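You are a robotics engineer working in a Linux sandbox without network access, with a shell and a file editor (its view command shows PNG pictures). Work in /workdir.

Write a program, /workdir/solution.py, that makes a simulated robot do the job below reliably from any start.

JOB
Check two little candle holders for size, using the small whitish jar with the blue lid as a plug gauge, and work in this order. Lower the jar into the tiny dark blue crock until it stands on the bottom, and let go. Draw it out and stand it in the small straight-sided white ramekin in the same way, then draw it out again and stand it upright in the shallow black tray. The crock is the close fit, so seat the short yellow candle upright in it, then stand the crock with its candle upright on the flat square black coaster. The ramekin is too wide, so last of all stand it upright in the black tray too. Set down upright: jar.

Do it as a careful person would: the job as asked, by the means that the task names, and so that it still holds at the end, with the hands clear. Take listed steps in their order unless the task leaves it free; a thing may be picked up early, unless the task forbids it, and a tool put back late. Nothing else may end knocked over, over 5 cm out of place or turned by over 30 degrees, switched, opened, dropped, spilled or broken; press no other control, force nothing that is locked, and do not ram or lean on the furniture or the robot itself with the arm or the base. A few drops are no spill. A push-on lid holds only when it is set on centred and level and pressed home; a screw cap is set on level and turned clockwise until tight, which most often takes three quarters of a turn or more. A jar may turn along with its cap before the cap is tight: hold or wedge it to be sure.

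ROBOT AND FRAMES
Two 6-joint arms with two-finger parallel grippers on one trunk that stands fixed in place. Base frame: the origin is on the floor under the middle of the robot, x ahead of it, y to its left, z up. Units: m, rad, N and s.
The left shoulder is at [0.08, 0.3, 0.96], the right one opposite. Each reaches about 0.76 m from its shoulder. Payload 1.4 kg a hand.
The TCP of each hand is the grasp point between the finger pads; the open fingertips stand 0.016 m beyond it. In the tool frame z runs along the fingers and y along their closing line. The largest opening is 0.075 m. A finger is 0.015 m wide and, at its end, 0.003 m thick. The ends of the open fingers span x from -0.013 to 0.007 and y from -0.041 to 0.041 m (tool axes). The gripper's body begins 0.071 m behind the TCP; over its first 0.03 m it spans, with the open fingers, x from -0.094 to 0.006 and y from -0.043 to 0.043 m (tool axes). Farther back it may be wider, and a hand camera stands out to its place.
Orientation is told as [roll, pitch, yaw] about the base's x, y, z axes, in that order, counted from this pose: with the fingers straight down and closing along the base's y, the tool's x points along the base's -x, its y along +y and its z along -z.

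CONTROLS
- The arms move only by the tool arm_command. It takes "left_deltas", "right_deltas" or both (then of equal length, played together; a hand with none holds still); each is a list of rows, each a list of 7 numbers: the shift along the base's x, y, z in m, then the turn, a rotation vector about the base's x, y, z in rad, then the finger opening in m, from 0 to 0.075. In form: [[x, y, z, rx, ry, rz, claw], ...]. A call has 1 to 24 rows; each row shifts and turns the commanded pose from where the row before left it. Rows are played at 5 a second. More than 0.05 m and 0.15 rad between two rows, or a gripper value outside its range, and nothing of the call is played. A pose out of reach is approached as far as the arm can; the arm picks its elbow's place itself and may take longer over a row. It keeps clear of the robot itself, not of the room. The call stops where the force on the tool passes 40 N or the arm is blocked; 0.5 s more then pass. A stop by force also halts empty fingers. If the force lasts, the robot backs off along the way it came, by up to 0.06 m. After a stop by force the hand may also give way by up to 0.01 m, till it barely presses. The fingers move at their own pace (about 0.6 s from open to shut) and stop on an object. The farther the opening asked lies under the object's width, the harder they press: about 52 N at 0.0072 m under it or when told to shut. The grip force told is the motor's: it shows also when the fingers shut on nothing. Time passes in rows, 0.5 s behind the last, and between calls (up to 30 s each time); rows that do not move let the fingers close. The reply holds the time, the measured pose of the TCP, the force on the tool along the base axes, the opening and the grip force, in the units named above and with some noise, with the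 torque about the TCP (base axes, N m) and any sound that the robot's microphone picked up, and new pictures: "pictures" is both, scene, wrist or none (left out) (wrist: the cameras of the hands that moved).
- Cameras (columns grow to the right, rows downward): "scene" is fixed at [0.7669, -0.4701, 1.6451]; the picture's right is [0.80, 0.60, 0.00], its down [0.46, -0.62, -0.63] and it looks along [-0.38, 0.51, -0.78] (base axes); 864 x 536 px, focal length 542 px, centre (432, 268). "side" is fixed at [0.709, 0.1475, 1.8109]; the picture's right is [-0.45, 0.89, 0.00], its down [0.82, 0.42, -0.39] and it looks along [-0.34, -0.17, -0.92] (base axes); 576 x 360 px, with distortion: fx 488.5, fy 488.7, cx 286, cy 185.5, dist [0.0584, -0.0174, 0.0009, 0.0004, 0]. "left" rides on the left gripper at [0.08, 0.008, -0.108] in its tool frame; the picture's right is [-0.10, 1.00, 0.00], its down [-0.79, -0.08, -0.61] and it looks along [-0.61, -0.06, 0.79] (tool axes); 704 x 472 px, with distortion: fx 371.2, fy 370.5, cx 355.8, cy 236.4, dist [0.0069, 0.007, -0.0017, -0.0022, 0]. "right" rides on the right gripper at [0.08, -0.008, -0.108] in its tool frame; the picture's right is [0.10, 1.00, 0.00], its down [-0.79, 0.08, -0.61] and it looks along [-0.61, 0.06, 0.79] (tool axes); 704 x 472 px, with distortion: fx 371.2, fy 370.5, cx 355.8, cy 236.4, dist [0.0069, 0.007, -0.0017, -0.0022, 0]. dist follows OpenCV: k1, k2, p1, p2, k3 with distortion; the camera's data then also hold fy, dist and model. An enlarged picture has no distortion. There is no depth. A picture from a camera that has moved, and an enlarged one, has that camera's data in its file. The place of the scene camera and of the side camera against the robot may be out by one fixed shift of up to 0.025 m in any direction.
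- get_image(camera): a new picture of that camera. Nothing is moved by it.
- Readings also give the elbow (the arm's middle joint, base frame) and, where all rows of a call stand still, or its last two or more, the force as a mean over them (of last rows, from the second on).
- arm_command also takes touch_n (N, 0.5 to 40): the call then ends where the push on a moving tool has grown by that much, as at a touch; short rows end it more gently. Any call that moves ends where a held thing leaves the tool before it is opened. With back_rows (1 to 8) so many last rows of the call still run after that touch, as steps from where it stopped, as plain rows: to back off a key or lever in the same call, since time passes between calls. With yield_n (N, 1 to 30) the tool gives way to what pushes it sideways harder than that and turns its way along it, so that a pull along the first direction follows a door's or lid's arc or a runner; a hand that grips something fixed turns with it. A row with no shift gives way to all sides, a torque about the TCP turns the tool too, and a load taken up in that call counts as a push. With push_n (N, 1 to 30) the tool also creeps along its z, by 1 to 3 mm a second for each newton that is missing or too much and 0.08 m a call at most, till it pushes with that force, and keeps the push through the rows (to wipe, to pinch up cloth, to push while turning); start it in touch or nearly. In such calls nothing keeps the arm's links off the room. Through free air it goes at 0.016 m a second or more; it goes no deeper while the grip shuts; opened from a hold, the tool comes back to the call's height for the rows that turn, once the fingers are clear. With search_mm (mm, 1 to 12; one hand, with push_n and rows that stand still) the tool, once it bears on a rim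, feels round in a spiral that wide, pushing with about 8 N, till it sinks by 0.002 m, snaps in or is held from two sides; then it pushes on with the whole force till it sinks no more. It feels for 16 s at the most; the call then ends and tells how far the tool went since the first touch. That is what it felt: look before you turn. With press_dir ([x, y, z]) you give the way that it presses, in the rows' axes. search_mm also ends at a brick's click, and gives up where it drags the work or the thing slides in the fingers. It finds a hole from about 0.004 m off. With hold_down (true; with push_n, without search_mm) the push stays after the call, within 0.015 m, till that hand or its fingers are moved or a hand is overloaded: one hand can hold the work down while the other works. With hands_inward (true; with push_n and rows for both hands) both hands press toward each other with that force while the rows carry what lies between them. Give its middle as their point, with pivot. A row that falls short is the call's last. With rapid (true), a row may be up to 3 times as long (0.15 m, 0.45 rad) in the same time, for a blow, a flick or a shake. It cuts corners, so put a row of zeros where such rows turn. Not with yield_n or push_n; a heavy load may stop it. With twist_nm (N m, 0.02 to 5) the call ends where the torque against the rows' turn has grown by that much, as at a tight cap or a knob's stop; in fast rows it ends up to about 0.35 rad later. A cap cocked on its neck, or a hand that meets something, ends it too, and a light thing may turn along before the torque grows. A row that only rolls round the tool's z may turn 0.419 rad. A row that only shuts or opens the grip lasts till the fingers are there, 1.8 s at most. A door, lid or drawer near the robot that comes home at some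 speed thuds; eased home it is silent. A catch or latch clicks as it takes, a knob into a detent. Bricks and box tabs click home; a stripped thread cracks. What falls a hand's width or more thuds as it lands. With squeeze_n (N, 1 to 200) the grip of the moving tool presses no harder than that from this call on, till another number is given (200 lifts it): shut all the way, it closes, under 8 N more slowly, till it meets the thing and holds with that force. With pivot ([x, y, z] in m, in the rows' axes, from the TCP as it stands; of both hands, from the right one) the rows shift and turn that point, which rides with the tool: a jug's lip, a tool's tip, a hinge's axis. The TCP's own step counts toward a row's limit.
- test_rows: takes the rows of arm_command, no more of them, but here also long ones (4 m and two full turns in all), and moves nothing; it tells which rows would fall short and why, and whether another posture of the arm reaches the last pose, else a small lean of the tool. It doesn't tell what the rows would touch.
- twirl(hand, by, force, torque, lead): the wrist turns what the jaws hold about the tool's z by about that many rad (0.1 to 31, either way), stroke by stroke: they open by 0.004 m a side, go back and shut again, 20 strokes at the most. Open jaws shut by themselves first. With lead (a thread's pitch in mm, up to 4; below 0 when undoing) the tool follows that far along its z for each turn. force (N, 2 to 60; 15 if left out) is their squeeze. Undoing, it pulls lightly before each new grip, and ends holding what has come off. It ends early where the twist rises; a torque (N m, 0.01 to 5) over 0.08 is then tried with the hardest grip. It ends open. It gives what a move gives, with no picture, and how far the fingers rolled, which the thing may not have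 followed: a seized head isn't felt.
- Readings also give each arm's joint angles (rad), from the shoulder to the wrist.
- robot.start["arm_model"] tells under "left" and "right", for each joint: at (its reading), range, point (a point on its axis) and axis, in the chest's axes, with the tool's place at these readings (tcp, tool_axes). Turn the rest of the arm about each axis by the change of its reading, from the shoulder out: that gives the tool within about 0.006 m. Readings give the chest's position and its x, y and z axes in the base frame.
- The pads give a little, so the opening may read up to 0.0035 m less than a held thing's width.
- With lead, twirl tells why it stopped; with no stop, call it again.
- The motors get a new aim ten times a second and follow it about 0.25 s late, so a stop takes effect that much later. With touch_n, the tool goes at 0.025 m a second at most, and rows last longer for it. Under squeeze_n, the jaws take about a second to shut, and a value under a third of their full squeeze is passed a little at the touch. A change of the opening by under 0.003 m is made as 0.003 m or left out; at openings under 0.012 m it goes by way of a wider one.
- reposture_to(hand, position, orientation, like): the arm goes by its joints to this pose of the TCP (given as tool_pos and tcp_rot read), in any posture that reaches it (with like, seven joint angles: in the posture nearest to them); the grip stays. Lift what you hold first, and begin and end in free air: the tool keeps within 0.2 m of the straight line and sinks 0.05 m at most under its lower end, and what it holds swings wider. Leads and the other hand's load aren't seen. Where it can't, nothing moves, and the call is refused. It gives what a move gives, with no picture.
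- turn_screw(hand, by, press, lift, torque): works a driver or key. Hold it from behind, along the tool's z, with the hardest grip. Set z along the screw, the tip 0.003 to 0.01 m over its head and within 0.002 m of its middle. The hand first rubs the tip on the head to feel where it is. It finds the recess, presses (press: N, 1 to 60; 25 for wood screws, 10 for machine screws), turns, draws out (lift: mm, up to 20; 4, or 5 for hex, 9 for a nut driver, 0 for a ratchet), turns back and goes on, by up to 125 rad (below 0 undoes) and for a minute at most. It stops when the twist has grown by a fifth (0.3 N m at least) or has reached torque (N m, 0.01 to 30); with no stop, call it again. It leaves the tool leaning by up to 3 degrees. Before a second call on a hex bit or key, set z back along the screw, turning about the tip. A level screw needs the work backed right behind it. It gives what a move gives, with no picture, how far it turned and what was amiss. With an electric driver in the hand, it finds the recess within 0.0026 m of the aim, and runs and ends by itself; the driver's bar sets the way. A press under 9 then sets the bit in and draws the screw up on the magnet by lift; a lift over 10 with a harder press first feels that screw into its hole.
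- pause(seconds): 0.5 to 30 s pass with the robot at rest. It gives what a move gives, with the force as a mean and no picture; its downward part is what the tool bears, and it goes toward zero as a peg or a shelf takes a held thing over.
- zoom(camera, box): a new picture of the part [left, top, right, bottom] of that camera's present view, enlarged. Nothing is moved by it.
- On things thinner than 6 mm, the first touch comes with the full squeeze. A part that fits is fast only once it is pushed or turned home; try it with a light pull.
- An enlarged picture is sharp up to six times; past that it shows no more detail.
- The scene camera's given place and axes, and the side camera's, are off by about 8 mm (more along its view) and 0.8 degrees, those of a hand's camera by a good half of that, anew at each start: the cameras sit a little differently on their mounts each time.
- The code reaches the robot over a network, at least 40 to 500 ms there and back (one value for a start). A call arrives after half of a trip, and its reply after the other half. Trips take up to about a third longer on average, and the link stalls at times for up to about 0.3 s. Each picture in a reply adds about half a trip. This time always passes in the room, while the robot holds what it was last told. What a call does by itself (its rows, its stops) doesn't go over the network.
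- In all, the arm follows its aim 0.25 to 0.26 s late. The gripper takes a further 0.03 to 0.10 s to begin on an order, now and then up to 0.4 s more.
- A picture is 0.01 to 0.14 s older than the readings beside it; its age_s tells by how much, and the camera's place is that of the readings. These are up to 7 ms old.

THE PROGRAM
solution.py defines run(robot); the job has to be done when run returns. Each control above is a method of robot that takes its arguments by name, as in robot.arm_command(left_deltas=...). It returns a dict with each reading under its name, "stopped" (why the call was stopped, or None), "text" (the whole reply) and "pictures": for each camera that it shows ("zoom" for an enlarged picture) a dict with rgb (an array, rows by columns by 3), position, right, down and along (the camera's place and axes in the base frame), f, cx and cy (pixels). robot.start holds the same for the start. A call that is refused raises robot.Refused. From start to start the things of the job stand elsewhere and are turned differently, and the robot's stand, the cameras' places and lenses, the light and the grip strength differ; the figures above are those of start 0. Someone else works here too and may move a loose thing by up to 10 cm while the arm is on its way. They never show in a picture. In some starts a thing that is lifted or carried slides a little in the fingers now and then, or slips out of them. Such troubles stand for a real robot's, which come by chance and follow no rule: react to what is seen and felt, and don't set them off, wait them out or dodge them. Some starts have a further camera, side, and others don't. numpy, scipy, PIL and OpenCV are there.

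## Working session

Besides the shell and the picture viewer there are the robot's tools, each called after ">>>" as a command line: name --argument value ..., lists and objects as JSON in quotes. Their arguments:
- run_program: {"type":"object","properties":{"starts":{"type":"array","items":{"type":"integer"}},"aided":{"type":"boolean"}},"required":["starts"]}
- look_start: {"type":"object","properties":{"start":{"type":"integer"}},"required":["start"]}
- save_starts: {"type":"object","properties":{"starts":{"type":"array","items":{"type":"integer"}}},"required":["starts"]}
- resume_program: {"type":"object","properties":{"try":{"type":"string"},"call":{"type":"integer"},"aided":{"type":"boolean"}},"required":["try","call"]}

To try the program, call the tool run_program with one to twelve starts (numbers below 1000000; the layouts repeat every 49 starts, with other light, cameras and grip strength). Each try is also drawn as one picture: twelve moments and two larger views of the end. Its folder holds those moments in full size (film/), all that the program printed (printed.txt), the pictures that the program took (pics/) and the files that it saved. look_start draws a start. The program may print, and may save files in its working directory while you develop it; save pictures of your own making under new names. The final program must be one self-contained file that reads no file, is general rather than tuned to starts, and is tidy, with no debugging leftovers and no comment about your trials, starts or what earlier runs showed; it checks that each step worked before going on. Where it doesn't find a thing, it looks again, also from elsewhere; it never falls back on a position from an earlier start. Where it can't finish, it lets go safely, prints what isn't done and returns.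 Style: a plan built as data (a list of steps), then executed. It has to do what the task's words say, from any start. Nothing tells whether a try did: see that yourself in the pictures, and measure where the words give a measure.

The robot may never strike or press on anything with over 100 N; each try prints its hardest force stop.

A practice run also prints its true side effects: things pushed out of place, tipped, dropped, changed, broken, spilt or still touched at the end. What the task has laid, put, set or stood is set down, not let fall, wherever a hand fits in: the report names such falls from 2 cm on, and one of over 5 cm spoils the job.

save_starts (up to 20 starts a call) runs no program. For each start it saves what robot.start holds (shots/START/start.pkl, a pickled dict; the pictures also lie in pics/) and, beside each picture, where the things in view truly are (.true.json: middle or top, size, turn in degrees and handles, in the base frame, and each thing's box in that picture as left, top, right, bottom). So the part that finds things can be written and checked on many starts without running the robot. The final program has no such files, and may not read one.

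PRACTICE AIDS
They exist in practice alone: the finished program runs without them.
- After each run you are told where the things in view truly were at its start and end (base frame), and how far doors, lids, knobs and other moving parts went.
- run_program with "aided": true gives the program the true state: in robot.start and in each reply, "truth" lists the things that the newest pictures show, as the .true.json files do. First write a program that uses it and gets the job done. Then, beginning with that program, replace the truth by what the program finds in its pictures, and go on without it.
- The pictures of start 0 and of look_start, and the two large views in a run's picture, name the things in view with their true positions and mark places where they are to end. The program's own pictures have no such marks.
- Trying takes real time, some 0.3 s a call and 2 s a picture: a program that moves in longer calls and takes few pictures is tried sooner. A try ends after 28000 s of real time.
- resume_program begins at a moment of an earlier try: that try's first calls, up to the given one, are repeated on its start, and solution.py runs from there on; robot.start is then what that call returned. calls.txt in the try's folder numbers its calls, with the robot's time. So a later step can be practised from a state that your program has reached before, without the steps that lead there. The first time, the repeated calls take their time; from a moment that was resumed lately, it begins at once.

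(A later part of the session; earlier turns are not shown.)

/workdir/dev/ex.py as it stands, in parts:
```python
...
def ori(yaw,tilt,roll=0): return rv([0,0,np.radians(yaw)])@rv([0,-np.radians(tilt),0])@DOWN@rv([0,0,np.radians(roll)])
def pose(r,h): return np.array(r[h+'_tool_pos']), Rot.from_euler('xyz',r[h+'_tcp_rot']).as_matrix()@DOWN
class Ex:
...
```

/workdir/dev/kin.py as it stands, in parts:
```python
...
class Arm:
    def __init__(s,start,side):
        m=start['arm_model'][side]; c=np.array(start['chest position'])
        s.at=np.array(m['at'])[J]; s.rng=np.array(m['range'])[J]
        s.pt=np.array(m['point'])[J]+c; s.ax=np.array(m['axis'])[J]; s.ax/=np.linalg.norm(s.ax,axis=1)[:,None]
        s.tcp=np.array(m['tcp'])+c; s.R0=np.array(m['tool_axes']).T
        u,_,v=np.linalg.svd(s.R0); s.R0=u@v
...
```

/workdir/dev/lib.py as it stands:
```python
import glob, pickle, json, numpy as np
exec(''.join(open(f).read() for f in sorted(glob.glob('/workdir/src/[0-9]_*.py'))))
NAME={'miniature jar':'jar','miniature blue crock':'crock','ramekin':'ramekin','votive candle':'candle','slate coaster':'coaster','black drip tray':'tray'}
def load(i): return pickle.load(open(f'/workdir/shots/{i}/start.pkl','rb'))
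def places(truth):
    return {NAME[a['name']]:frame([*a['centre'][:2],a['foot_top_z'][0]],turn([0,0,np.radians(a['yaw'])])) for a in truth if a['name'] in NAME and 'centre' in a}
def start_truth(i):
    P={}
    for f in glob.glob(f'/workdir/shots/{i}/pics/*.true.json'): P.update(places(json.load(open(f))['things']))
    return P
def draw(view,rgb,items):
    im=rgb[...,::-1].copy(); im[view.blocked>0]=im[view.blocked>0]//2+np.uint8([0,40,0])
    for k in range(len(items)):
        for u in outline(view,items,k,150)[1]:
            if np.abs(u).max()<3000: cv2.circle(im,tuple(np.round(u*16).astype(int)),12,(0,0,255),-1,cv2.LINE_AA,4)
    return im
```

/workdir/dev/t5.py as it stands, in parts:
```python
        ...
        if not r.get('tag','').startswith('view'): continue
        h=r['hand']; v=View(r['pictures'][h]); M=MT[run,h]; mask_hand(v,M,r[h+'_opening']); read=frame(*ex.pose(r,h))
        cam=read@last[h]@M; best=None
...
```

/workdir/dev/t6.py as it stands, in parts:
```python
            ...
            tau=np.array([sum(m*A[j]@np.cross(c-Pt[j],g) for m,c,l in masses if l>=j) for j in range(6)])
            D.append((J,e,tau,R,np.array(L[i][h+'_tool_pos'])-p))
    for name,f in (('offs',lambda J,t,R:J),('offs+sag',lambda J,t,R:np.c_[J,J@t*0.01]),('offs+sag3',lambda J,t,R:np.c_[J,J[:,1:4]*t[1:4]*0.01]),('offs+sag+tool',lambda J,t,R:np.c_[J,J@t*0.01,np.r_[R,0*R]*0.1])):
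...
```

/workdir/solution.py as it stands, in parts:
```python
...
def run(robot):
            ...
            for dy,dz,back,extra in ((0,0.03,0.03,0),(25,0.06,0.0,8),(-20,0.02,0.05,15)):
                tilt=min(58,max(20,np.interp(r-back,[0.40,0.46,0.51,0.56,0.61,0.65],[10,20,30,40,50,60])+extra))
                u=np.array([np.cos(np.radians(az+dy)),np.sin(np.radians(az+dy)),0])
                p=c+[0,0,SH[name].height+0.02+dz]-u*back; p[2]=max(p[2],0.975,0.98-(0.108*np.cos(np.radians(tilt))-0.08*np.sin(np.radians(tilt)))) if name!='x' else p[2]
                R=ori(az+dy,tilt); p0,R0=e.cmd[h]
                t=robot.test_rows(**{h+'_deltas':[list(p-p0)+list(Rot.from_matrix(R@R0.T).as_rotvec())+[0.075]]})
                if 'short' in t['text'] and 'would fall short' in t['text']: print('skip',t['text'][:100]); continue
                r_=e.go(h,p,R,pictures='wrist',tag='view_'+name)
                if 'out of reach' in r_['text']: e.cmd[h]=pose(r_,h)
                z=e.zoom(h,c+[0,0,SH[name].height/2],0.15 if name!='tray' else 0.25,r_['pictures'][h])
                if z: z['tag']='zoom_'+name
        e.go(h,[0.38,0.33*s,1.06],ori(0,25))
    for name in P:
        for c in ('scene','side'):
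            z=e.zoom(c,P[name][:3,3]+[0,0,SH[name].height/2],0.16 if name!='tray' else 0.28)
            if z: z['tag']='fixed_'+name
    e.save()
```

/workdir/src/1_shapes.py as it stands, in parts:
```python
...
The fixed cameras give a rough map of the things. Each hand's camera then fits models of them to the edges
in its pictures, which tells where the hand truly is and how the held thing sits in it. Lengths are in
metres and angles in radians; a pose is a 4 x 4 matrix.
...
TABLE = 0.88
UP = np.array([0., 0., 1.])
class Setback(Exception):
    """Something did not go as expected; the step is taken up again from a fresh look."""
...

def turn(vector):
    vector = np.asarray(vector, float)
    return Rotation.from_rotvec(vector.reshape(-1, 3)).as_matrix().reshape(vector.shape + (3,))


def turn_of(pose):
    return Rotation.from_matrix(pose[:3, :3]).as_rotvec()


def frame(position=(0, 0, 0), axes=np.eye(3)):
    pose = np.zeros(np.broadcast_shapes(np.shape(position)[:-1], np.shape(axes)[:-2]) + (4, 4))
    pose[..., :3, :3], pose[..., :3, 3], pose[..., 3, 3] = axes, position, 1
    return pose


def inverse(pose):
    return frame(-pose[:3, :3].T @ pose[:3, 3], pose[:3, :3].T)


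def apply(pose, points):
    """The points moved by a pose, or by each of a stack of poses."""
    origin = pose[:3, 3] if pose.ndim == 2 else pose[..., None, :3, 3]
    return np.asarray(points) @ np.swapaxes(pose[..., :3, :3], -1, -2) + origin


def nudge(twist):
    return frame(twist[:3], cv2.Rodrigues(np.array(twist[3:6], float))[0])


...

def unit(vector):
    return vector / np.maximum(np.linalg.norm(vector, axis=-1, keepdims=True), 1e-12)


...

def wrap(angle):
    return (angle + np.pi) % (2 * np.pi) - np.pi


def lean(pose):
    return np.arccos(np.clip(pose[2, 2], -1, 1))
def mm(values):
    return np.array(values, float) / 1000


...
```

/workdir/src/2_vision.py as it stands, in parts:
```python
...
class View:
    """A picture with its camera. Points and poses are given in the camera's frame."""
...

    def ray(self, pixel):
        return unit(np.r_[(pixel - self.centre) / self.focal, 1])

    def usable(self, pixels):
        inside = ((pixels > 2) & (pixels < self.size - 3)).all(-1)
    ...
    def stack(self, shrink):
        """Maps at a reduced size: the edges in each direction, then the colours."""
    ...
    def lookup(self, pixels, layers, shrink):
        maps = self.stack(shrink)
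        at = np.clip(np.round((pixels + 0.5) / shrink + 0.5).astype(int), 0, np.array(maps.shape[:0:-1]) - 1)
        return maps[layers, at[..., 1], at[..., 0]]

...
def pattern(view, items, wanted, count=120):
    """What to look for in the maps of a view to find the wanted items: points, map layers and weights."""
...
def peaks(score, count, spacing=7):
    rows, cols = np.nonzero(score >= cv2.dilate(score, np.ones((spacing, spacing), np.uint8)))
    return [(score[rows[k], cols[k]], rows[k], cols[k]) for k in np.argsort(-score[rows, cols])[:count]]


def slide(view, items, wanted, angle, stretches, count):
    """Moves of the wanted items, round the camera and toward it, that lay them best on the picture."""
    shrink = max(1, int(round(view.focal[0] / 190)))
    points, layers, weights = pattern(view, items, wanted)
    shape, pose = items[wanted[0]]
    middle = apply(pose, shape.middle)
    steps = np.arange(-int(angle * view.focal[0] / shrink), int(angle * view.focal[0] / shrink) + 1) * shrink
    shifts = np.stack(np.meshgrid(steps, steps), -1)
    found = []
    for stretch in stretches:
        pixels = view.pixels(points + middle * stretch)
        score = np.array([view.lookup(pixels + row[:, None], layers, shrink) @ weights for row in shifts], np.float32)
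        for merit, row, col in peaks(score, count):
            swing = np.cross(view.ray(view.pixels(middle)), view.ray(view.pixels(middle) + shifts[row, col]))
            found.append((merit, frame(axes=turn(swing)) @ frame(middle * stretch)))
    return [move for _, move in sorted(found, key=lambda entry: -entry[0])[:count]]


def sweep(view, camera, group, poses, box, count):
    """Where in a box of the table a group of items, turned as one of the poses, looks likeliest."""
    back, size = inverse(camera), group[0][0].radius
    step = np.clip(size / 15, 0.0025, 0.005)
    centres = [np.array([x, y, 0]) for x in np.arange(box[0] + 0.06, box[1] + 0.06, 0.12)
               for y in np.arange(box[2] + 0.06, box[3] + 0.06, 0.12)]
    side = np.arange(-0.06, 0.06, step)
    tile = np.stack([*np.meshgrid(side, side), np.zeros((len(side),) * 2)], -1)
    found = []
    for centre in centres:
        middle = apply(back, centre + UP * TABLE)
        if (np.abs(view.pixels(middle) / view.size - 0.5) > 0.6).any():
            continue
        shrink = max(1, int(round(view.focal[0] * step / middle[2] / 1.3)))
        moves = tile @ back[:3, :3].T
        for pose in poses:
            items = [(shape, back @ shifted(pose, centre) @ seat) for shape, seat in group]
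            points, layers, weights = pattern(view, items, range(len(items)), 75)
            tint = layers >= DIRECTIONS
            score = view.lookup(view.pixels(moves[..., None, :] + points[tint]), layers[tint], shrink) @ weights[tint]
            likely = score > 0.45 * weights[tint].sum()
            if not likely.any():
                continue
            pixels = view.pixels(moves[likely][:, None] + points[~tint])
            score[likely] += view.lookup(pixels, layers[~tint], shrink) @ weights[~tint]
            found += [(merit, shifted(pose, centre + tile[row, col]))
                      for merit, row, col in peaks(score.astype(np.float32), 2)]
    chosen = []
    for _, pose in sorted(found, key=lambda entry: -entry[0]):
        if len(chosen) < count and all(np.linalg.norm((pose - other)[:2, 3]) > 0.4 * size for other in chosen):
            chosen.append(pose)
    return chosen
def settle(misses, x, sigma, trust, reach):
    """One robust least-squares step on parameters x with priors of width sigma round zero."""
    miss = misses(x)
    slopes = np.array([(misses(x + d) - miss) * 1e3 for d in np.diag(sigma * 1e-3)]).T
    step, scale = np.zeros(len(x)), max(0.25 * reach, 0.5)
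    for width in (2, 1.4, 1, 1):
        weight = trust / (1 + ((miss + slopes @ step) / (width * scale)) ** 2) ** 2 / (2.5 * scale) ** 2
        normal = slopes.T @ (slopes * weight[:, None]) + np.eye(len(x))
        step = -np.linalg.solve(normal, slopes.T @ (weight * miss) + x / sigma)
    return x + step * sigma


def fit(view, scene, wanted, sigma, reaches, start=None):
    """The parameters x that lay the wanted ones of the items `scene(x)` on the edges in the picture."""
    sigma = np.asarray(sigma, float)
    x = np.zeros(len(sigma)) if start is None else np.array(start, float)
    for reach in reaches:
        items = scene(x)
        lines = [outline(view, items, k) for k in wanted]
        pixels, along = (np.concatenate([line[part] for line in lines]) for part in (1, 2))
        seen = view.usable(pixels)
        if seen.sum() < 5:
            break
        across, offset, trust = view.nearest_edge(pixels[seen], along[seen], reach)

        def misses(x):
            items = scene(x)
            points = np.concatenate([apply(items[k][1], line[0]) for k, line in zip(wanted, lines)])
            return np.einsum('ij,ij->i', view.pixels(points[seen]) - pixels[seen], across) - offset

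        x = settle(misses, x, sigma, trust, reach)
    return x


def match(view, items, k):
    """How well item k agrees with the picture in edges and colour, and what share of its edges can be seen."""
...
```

View /workdir/dev/a.png

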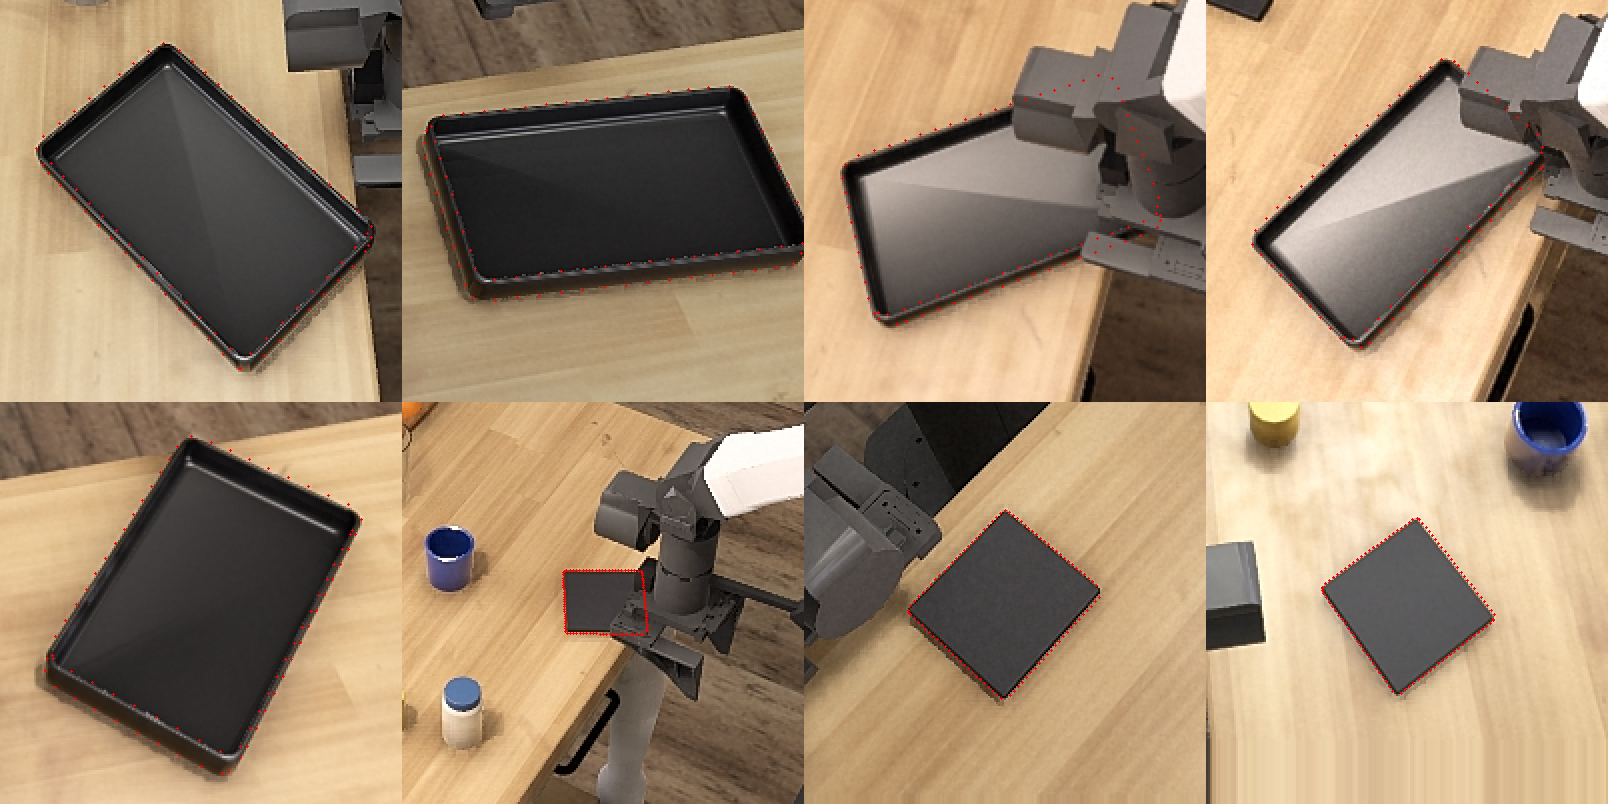

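```bash
cd /workdir; python - <<'E'
s=open('src/1_shapes.py').read()
s=s.replace('''def turn_of(pose):
    return Rotation.from_matrix(pose[:3, :3]).as_rotvec()
''','''def twist_between(start, end):
    """The shift and the turn, along the base's axes, from one pose to another."""
    return np.r_[(end - start)[:3, 3], Rotation.from_matrix(end[:3, :3] @ start[:3, :3].T).as_rotvec()]
''')
s=s.replace('''def turn(vector):
    vector = np.asarray(vector, float)
''','''def turn(vector):
    vector = np.array(vector, float)
    if vector.ndim == 1:
        return cv2.Rodrigues(vector)[0]
''')
s=s.replace('''    return frame(-pose[:3, :3].T @ pose[:3, 3], pose[:3, :3].T)
''','''    axes = np.swapaxes(pose[..., :3, :3], -1, -2)
    return frame(-(axes @ pose[..., :3, 3:])[..., 0], axes)
''')
s=s.replace('''def nudge(twist):
    return frame(twist[:3], cv2.Rodrigues(np.array(twist[3:6], float))[0])
''','''def twisted(pose, twist, about=np.zeros(3)):
    """The pose shifted and turned along the outer axes; `about` is the centre of the turn in its own frame."""
    twist = np.asarray(twist, float)
    axes = turn(twist[..., 3:]) @ pose[..., :3, :3]
    return frame(pose[..., :3, 3] + twist[..., :3] + (pose[..., :3, :3] - axes) @ about, axes)


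def spin(angle):
    return frame(axes=turn(np.multiply.outer(angle, UP)))
''')
s=s.replace('''def unit(vector):''','''def dot(a, b):
    return (a * b).sum(-1)


def angle_between(a, b, axis):
    return np.arctan2(dot(np.cross(a, b), axis), dot(a, b))


def unit(vector):''')
s=s.replace('''def wrap(angle):
    return (angle + np.pi) % (2 * np.pi) - np.pi


''','')
open('src/1_shapes.py','w').write(s)

s=open('src/2_vision.py').read()
a=s.index('def slide('); b=s.index('def sweep(')
s=s[:a]+'''def slide(view, items, wanted, angle, stretches, count):
    """The shifts of the wanted items, across the view and along it, that lay them best on the picture."""
    shrink = 2 if angle < 0.12 else 3
    points, layers, weights = pattern(view, items, wanted)
    shape, pose = items[wanted[0]]
    middle = apply(pose, shape.middle)
    steps = np.arange(-int(angle * view.focal[0] / shrink), int(angle * view.focal[0] / shrink) + 1) * shrink
    shifts = np.stack(np.meshgrid(steps, steps), -1)
    found = []
    for stretch in stretches:
        pixels = view.pixels(points + middle * stretch)
        score = np.array([view.lookup(pixels + row[:, None], layers, shrink) @ weights for row in shifts], np.float32)
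        for merit, row, col in peaks(score, count):
            across = np.r_[shifts[row, col] / view.focal, 0] * middle[2] * (1 + stretch)
            found.append((merit, middle * stretch + across))
    return [shift for _, shift in sorted(found, key=lambda entry: -entry[0])[:count]]


'''+s[b:]
s=s.replace("step = np.clip(size / 15, 0.0025, 0.005)","step = np.clip(size / 15, 0.0025, 0.0075)")
s=s.replace("""            likely = score > 0.45 * weights[tint].sum()
            if not likely.any():
                continue
""","""            likely = score > 0.45 * weights[tint].sum()
            if len(poses) > 1 and score.max() < 0.15 * weights[tint].sum():
                break
""")
s=s.replace("""    def ray(self, pixel):
        return unit(np.r_[(pixel - self.centre) / self.focal, 1])

""","")
s=s.replace("""        weight = trust / (1 + ((miss + slopes @ step) / (width * scale)) ** 2) ** 2 / (2.5 * scale) ** 2
""","""        weight = trust / (1 + ((miss + slopes @ step) / (width * scale)) ** 2) ** 2 / (1 + 2 * scale) ** 2
""")
s=s.replace("    return x + step * sigma\n","    return x + step * sigma, np.linalg.inv(normal)\n")
s=s.replace('''    """The parameters x that lay the wanted ones of the items `scene(x)` on the edges in the picture."""
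''','''    """The parameters x that lay the wanted ones of the items `scene(x)` on the edges in the picture.

    Their covariance, in units of sigma, comes second.
    """
''')
s=s.replace("""    x = np.zeros(len(sigma)) if start is None else np.array(start, float)
""","""    x, doubt = np.zeros(len(sigma)) if start is None else np.array(start, float), np.eye(len(sigma))
""")
s=s.replace("""        x = settle(misses, x, sigma, trust, reach)
    return x
""","""        x, doubt = settle(misses, x, sigma, trust, reach)
    return x, doubt
""")
open('src/2_vision.py','w').write(s)
E
cat > src/3_arm.py <<'E'


# ---------------------------------------------------------------- the arms

DOWN = np.diag([-1., 1., -1.])
OPEN = 0.075
SQUEEZE = 35
UPPER_ARM, FOREARM, ELBOW_CRANK, WRIST_LINK, SHOULDER_OUT = 0.264, 0.2524, 0.24, 0.0739, 0.02
WRIST = mm([-44, 0, -166.4])
FINGER = mm([(6, 31, -63), (6, 24.7, -53.4), (5.5, 7.5, -11.2), (5.5, 2.75, 15.9), (-0.3, 0.5, 18.6),
             (-10.9, -0.2, 10.9), (-50.3, 2.1, -34.2), (-85, 2, -72)])
PALM = mm([(6, -70, -62), (6, 70, -62), (6, 70, -110), (6, -70, -110)])
# How far the readings may be out: at each joint, by the map's own shift and turn, and by what varies with posture.
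FLAWS = np.r_[0.015, 0.02, 0.025, 0.04, 0.04, 0.04, [0.012] * 3, 0.008, 0.008, 0.015, [0.003] * 3, [0.01] * 3]
Posture = namedtuple('Posture', 'angles axes points spare')


def both_fingers(points, opening):
    return [(points + [0, opening / 2, 0]) * [1, side, 1] for side in (-1, 1)]


class OpenFingers:
    """The edges of the open fingers, as an item that can be fitted to the hand's own picture."""

    def __init__(self):
        lines = [(finger[k], finger[k + 1] - finger[k], np.linspace(0.12, end, count))
                 for finger in both_fingers(FINGER, OPEN)
                 for k, end, count in ((1, 0.88, 48), (2, 0.88, 24), (4, 0.88, 15), (5, 0.7, 48))]
        self.points = np.concatenate([start + way * t[:, None] for start, way, t in lines])
        self.ways = np.concatenate([np.tile(unit(way), (len(t), 1)) for _, way, t in lines])

    def edges(self, eye, count):
        return self.points, self.ways

    def spots(self, eye, count):
        return np.zeros((0, 3)), np.zeros(0, int)


class Hand:
    """One arm. `read` is the tool's pose as the motors tell it, and `pose` where it truly is on the map."""

    def __init__(self, robot, side):
        self.robot, self.side = robot, side
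        model = robot.start['arm_model'][side]
        self.limits = np.delete(model['range'], 2, 0)
        self.base = robot.start['chest position'] + np.r_[model['point'][0][:2], model['point'][1][2]]
        self.flaws, self.doubt = np.zeros(len(FLAWS)), np.diag(FLAWS ** 2)
        self.order, self.load, self.looks, self.parked = OPEN, {}, 0, None
        self.read = self.opening = None
        self.take_readings(robot.start)
        self.mount = self.told_mount = inverse(self.read) @ View(robot.start['pictures'][side]).pose

    def take_readings(self, reply):
        axes = Rotation.from_euler('xyz', reply[self.side + '_tcp_rot']).as_matrix() @ DOWN
        before, self.read = self.read, frame(reply[self.side + '_tool_pos'], axes)
        self.opening = reply[self.side + '_opening']
        if before is not None:
            travel = np.linalg.norm(twist_between(before, self.read) * [1, 1, 1, 0.25, 0.25, 0.25])
            kept = np.where(np.arange(len(FLAWS)) < 12, np.exp(-travel / 20), np.exp(-travel / 0.4))
            self.flaws *= kept
            self.doubt = self.doubt * np.outer(kept, kept) + np.diag(FLAWS ** 2 * (1 - kept ** 2))

    def posture(self, tools):
        """The joints that give each pose of the tool, and roughly how far it could go on before a limit."""
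        x, z = tools[..., :3, 0], tools[..., :3, 2]
        wrist = tools[..., :3, 3] + tools[..., :3, :3] @ WRIST
        out = unit((wrist - self.base) * [1, 1, 0])
        across = np.cross(UP, out)
        hinge = unit(np.cross(across, z))
        link = np.cross(hinge, across)
        shoulder, knuckle = self.base + SHOULDER_OUT * out, wrist - WRIST_LINK * link
        span = np.linalg.norm(knuckle - shoulder, axis=-1, keepdims=True)
        lift = np.arccos(np.clip((UPPER_ARM ** 2 + span ** 2 - FOREARM ** 2) / (2 * UPPER_ARM * span), -1, 1))
        upper = (np.cos(lift) * (knuckle - shoulder) + np.sin(lift) * np.cross(knuckle - shoulder, across)) / span
        elbow = shoulder + UPPER_ARM * upper
        angles = np.stack([np.arctan2(out[..., 1], out[..., 0]), angle_between(UP, upper, across),
                           angle_between(upper, knuckle - elbow, across) + ELBOW_CRANK,
                           angle_between(knuckle - elbow, link, across) - ELBOW_CRANK,
                           angle_between(link, z, hinge) + np.pi / 2, angle_between(hinge, x, z)], -1)
        play = np.minimum(angles - self.limits[:, 0], self.limits[:, 1] - angles)[..., [0, 1, 3, 4, 5]].min(-1)
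        play = np.minimum(play, self.limits[2, 1] - angles[..., 2])
        return Posture(angles, np.stack(np.broadcast_arrays(UP, across, across, across, hinge, z), -2),
                       np.stack(np.broadcast_arrays(self.base, shoulder, elbow, knuckle, wrist, wrist), -2),
                       np.minimum(UPPER_ARM + FOREARM - span[..., 0], 0.1 * play))

    def leverage(self, tools):
        """The twist of the tool that each of the flaws gives."""
        joints, tip = self.posture(tools), tools[..., None, :3, 3]
        by_joint = np.concatenate([np.cross(joints.axes, tip - joints.points), joints.axes], -1)
        local = np.broadcast_to(np.eye(6), by_joint.shape)
        by_map = local.copy()
        by_map[..., 3:, :3] = np.cross(np.eye(3), tip - [0.5, 0, TABLE])
        return np.swapaxes(np.concatenate([by_joint, by_map, local], -2), -1, -2)

    @property
    def pose(self):
        return twisted(self.read, self.leverage(self.read) @ self.flaws)

    def as_read(self, tools, rounds=3):
        """What the motors will read when the tool truly has these poses."""
        read = tools
        for _ in range(rounds):
            read = twisted(tools, -self.leverage(read) @ self.flaws)
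        return read

    def spread(self):
        """A matrix that turns six unit deviations into the twist by which the tool may be off `pose`."""
        leverage = self.leverage(self.read)
        return np.linalg.cholesky(leverage @ self.doubt @ leverage.T + np.diag([3e-4] * 3 + [1e-3] * 3) ** 2)

    def learn(self, deviations, doubt):
        """Takes in a measurement of the tool's true pose, given in the units of `spread`."""
        gain = self.doubt @ self.leverage(self.read).T @ np.linalg.inv(self.spread()).T
        seen = twisted(self.pose, self.spread() @ deviations)
        self.flaws += gain @ deviations
        self.flaws[12:] += twist_between(self.pose, seen)
        self.doubt -= gain @ (np.eye(6) - doubt) @ gain.T
        self.looks += 1

    def command(self, rows, **options):
        """Plays rows of six numbers; tells whether they ran to their end."""
        for first in range(0, len(rows), 24):
            deltas = [[*map(float, row), self.order] for row in rows[first:first + 24]]
            reply = self.robot.arm_command(**{self.side + '_deltas': deltas}, **options)
            self.take_readings(reply)
            if self.load and self.opening < 0.015:
                raise Setback(f'the {next(iter(self.load))} is not in the fingers')
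            if 'out of reach' in reply['text']:
                raise Setback(f'the {self.side} arm is at the end of its reach')
            if reply['stopped']:
                return False
        return True

    def follow(self, tools, stride=0.025, **options):
        """Moves through poses on the map."""
        self.parked, rows, last = None, [], self.read
        for tool in self.as_read(np.array(tools)):
            step = twist_between(last, tool)
            count = int(max(np.linalg.norm(step[:3]) / stride, np.linalg.norm(step[3:]) / 0.13)) + 1
            rows, last = rows + [step / count] * count, tool
        return self.command(rows, **options)

    def gap_to(self, tool):
        twist = twist_between(self.pose, tool)
        return np.linalg.norm(twist[:3] * [1, 1, 0.6]) + 0.05 * np.linalg.norm(twist[3:])

    def go(self, tool, within=0.0015, stride=0.012, **options):
        """Moves straight to a pose on the map, and makes up for what the soft joints fall short by."""
        for _ in range(4):
            if self.gap_to(tool) < within:
                break
            if not self.follow([tool], stride, **options):
                return False
        return True

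    def grip(self, opening):
        self.order = opening
        self.command(np.zeros((6 if opening == 0 else 4, 6)), squeeze_n=SQUEEZE)

    def view(self):
        """A new picture from the hand's camera, with the hand itself masked."""
        view = View(self.robot.get_image(camera=self.side)['pictures'][self.side])
        self.read = view.pose @ inverse(self.told_mount)
        if not self.looks and not self.load and self.opening > OPEN - 0.002:
            self.find_mount(view)
        for part in both_fingers(np.r_[FINGER, mm([(6, 31, -85)])], self.opening) + [PALM]:
            cv2.fillPoly(view.blocked, [np.round(view.pixels(apply(inverse(self.mount), part))).astype(np.int32)], 1)
        view.blocked = cv2.dilate(view.blocked, np.ones((7, 7), np.uint8))
        return view

    def find_mount(self, view):
        """Finds how the camera truly sits on the hand, from where the fingers show in its picture."""
        fingers, offsets = OpenFingers(), mm([-7.5, -4.5, -1.5, 1.5, 4.5, 7.5])
        sigma = [0.003, 0.003, 0.005, 0.005, 0.005, 0.005]

        def scene(x):
            return [(fingers, inverse(self.told_mount @ twisted(np.eye(4), x)))]

        tries = [fit(view, scene, [0], sigma, (9, 6, 4, 3), [a, b, 0, 0, 0, 0])[0] for a in offsets for b in offsets]
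        best = max(tries, key=lambda x: match(view, scene(x), 0).quality)
        self.mount = inverse(scene(fit(view, scene, [0], sigma, (3, 2, 2), best)[0])[0][1])
E
cd dev; cat > t9.py <<'E'
from lib import *
import types
np.set_printoptions(precision=4,suppress=True,linewidth=150)
L=pickle.load(open('../runs/005_start2/log.pkl','rb'))
rb=types.SimpleNamespace(start=L[0]); H={h:Hand(rb,h) for h in ('left','right')}
E=[]
for r in L[1:]:
    if 'hand' in r:
        h=H[r['hand']]; h.take_readings(r); E.append(h.posture(h.read).angles-np.array(r[h.side+'_joint angles'])[[0,1,3,4,5,6]])
print(np.abs(E).max(0))
W,M=pickle.load(open('fing.pkl','rb')); import time
t=time.time()
for i in range(0,40,3):
    s=load(i); rb.start=s
    for h in ('left','right'):
        a=Hand(rb,h); v=View(s['pictures'][h]); a.find_mount(v); print(i,h,(twist_between(M[i,h],a.mount)*([1000]*3+[57.3]*3)).round(2), round(match(v,[(OpenFingers(),inverse(a.mount))],0).quality,2))
print(time.time()-t)
E
python t9.py
```

```text
[1.9452 0.0032 0.0049 0.004  0.8849 0.8239]
0 left [ 0.22 -0.45  0.04 -0.12 -0.13 -0.14] 0.99
0 right [ 0.13  0.18 -0.18  0.05 -0.04  0.05] 0.98
3 left [ 0.14  0.09  0.17 -0.02 -0.12  0.05] 0.97
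3 right [ 1.97  0.34 -5.14 -0.44 -0.05  0.33] 0.96
6 left [ 0.03 -0.11 -0.04 -0.06 -0.02 -0.01] 0.98
6 right [ 0.24 -0.03  0.4  -0.03 -0.19  0.  ] 1.0
9 left [-0.17  0.16  0.02  0.03  0.07  0.06] 0.98
9 right [ 0.01  0.31  0.11  0.03 -0.01  0.11] 0.99
12 left [ 0.09 -0.23  0.14 -0.05 -0.08 -0.07] 0.99
12 right [ 0.03 -0.08  0.02 -0.   -0.03 -0.03] 0.98
15 left [-0.08  0.18  0.34  0.01 -0.03  0.09] 1.0
15 right [-0.01 -0.14  0.01 -0.03 -0.01 -0.04] 0.96
18 left [-0.26  0.22  0.02  0.01  0.11  0.1 ] 0.96
18 right [-0.95  0.39  2.91  0.39 -0.05 -0.03] 0.95
21 left [-3.94 -2.34  7.39  0.08  0.01 -0.03] 0.61
21 right [ 0.32  0.2  -0.04  0.06 -0.15  0.05] 1.0
24 left [ 0.2  -0.11 -0.36 -0.03 -0.04 -0.02] 0.99
24 right [ 0.17  0.14  0.08  0.05 -0.11  0.03] 0.98
27 left [-0.06  0.21  0.04  0.02  0.    0.08] 0.97
27 right [-10.44   5.25  16.65  -0.05  -0.03  -0.  ] 0.53
30 left [-0.22  0.15 -0.    0.03  0.11  0.06] 0.97
30 right [-0.07  0.05  0.05 -0.02  0.03  0.04] 0.92
33 left [ 0.24 -0.41  0.17 -0.   -0.14 -0.18] 0.98
33 right [ 0.17 -0.15  0.    0.01 -0.1  -0.07] 0.99
36 left [-0.15 -0.01 -0.01  0.03  0.08 -0.02] 0.99
36 right [-0.05 -0.09  0.09  0.05 -0.   -0.08] 0.97
39 left [ 0.25 -0.13  0.32 -0.02 -0.19 -0.04] 0.99
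39 right [ 0.1  -0.23  0.01 -0.06 -0.08 -0.07] 1.0
14.506268501281738
```

```bash
cd /workdir; python - <<'E'
s=open('src/3_arm.py').read()
a=s.index("        fingers, offsets = OpenFingers()"); 
s=s[:a]+'''        fingers, sigma = OpenFingers(), np.array([0.003, 0.003, 0.005, 0.005, 0.005, 0.005])

        def scene(x):
            return [(fingers, inverse(self.told_mount @ twisted(np.eye(4), x)))]

        shifts = np.mgrid[-10:10.1:1, -10:10.1:1, -16:16.1:2].reshape(3, -1).T / 1000
        points, layers, weights = pattern(view, scene(np.zeros(6)), [0])
        score = view.lookup(view.pixels(points[::3] - shifts[:, None]), layers[::3], 3) @ weights[::3]
        tries = [fit(view, scene, [0], sigma, (6, 4, 3, 2, 2), np.r_[shift, 0, 0, 0])[0]
                 for shift in shifts[np.argsort(-score)[:60:4]]]
        self.mount = inverse(scene(max(tries, key=lambda x: match(view, scene(x), 0).quality))[0][1])
'''
open('src/3_arm.py','w').write(s)
E
cd dev; cat > t9.py <<'E'
from lib import *
import types
np.set_printoptions(precision=4,suppress=True,linewidth=150)
L=pickle.load(open('../runs/005_start2/log.pkl','rb'))
print(np.array(L[0]['arm_model']['left']['axis']),np.array(L[0]['arm_model']['left']['range']).T)
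rb=types.SimpleNamespace(start=L[0])
W,M=pickle.load(open('fing.pkl','rb')); import time
t=time.time()
for i in range(0,40):
    s=load(i); rb.start=s
    for h in ('left','right'):
        a=Hand(rb,h); v=View(s['pictures'][h]); a.find_mount(v); e=twist_between(M[i,h],a.mount)*([1000]*3+[57.3]*3); q=match(v,[(OpenFingers(),inverse(a.mount))],0).quality
        if np.abs(e).max()>0.8 or q<0.9: print(i,h,e.round(2),round(q,2),round(match(v,[(OpenFingers(),inverse(M[i,h]))],0).quality,2),((inverse(a.told_mount)@a.mount)[:3,3]*1000).round(1))
print(time.time()-t)
E
python t9.py
```

```text
[[ 0.      0.     -1.    ]
 [ 0.0051  1.      0.    ]
 [ 0.      0.      0.    ]
 [ 0.0051  1.      0.    ]
 [ 0.0051  1.      0.    ]
 [ 1.     -0.0051 -0.0085]
 [ 0.0084 -0.0072  0.9999]] [[-2.5831 -1.5359  0.      0.0349 -1.5359  0.0349 -2.0595]
 [ 3.0194  2.0595  0.      3.0543  1.5359  3.1067  2.0595]]
3 right [ 1.97  0.34 -5.14 -0.44 -0.05  0.33] 0.96 0.62 [  4.8   5.  -13.3]
8 left [ 4.61  2.12 -5.84  0.07 -0.23  0.01] 0.99 0.57 [ -5.8  -5.3 -12.6]
16 right [-6.24  0.26 -8.84  0.15 -0.18 -0.01] 0.95 0.49 [0.4 4.9 9.9]
18 right [-0.95  0.4   2.91  0.4  -0.05 -0.03] 0.95 0.71 [-4.2  0.4  8.7]
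20 left [ 4.78 -1.06 -7.47  0.2  -0.1   0.02] 0.94 0.58 [  2.8  -1.3 -11.8]
21 left [-7.54 -4.35 14.38  0.34  0.05 -0.12] 1.0 0.56 [-2.5  3.  15.1]
21.9452965259552
```

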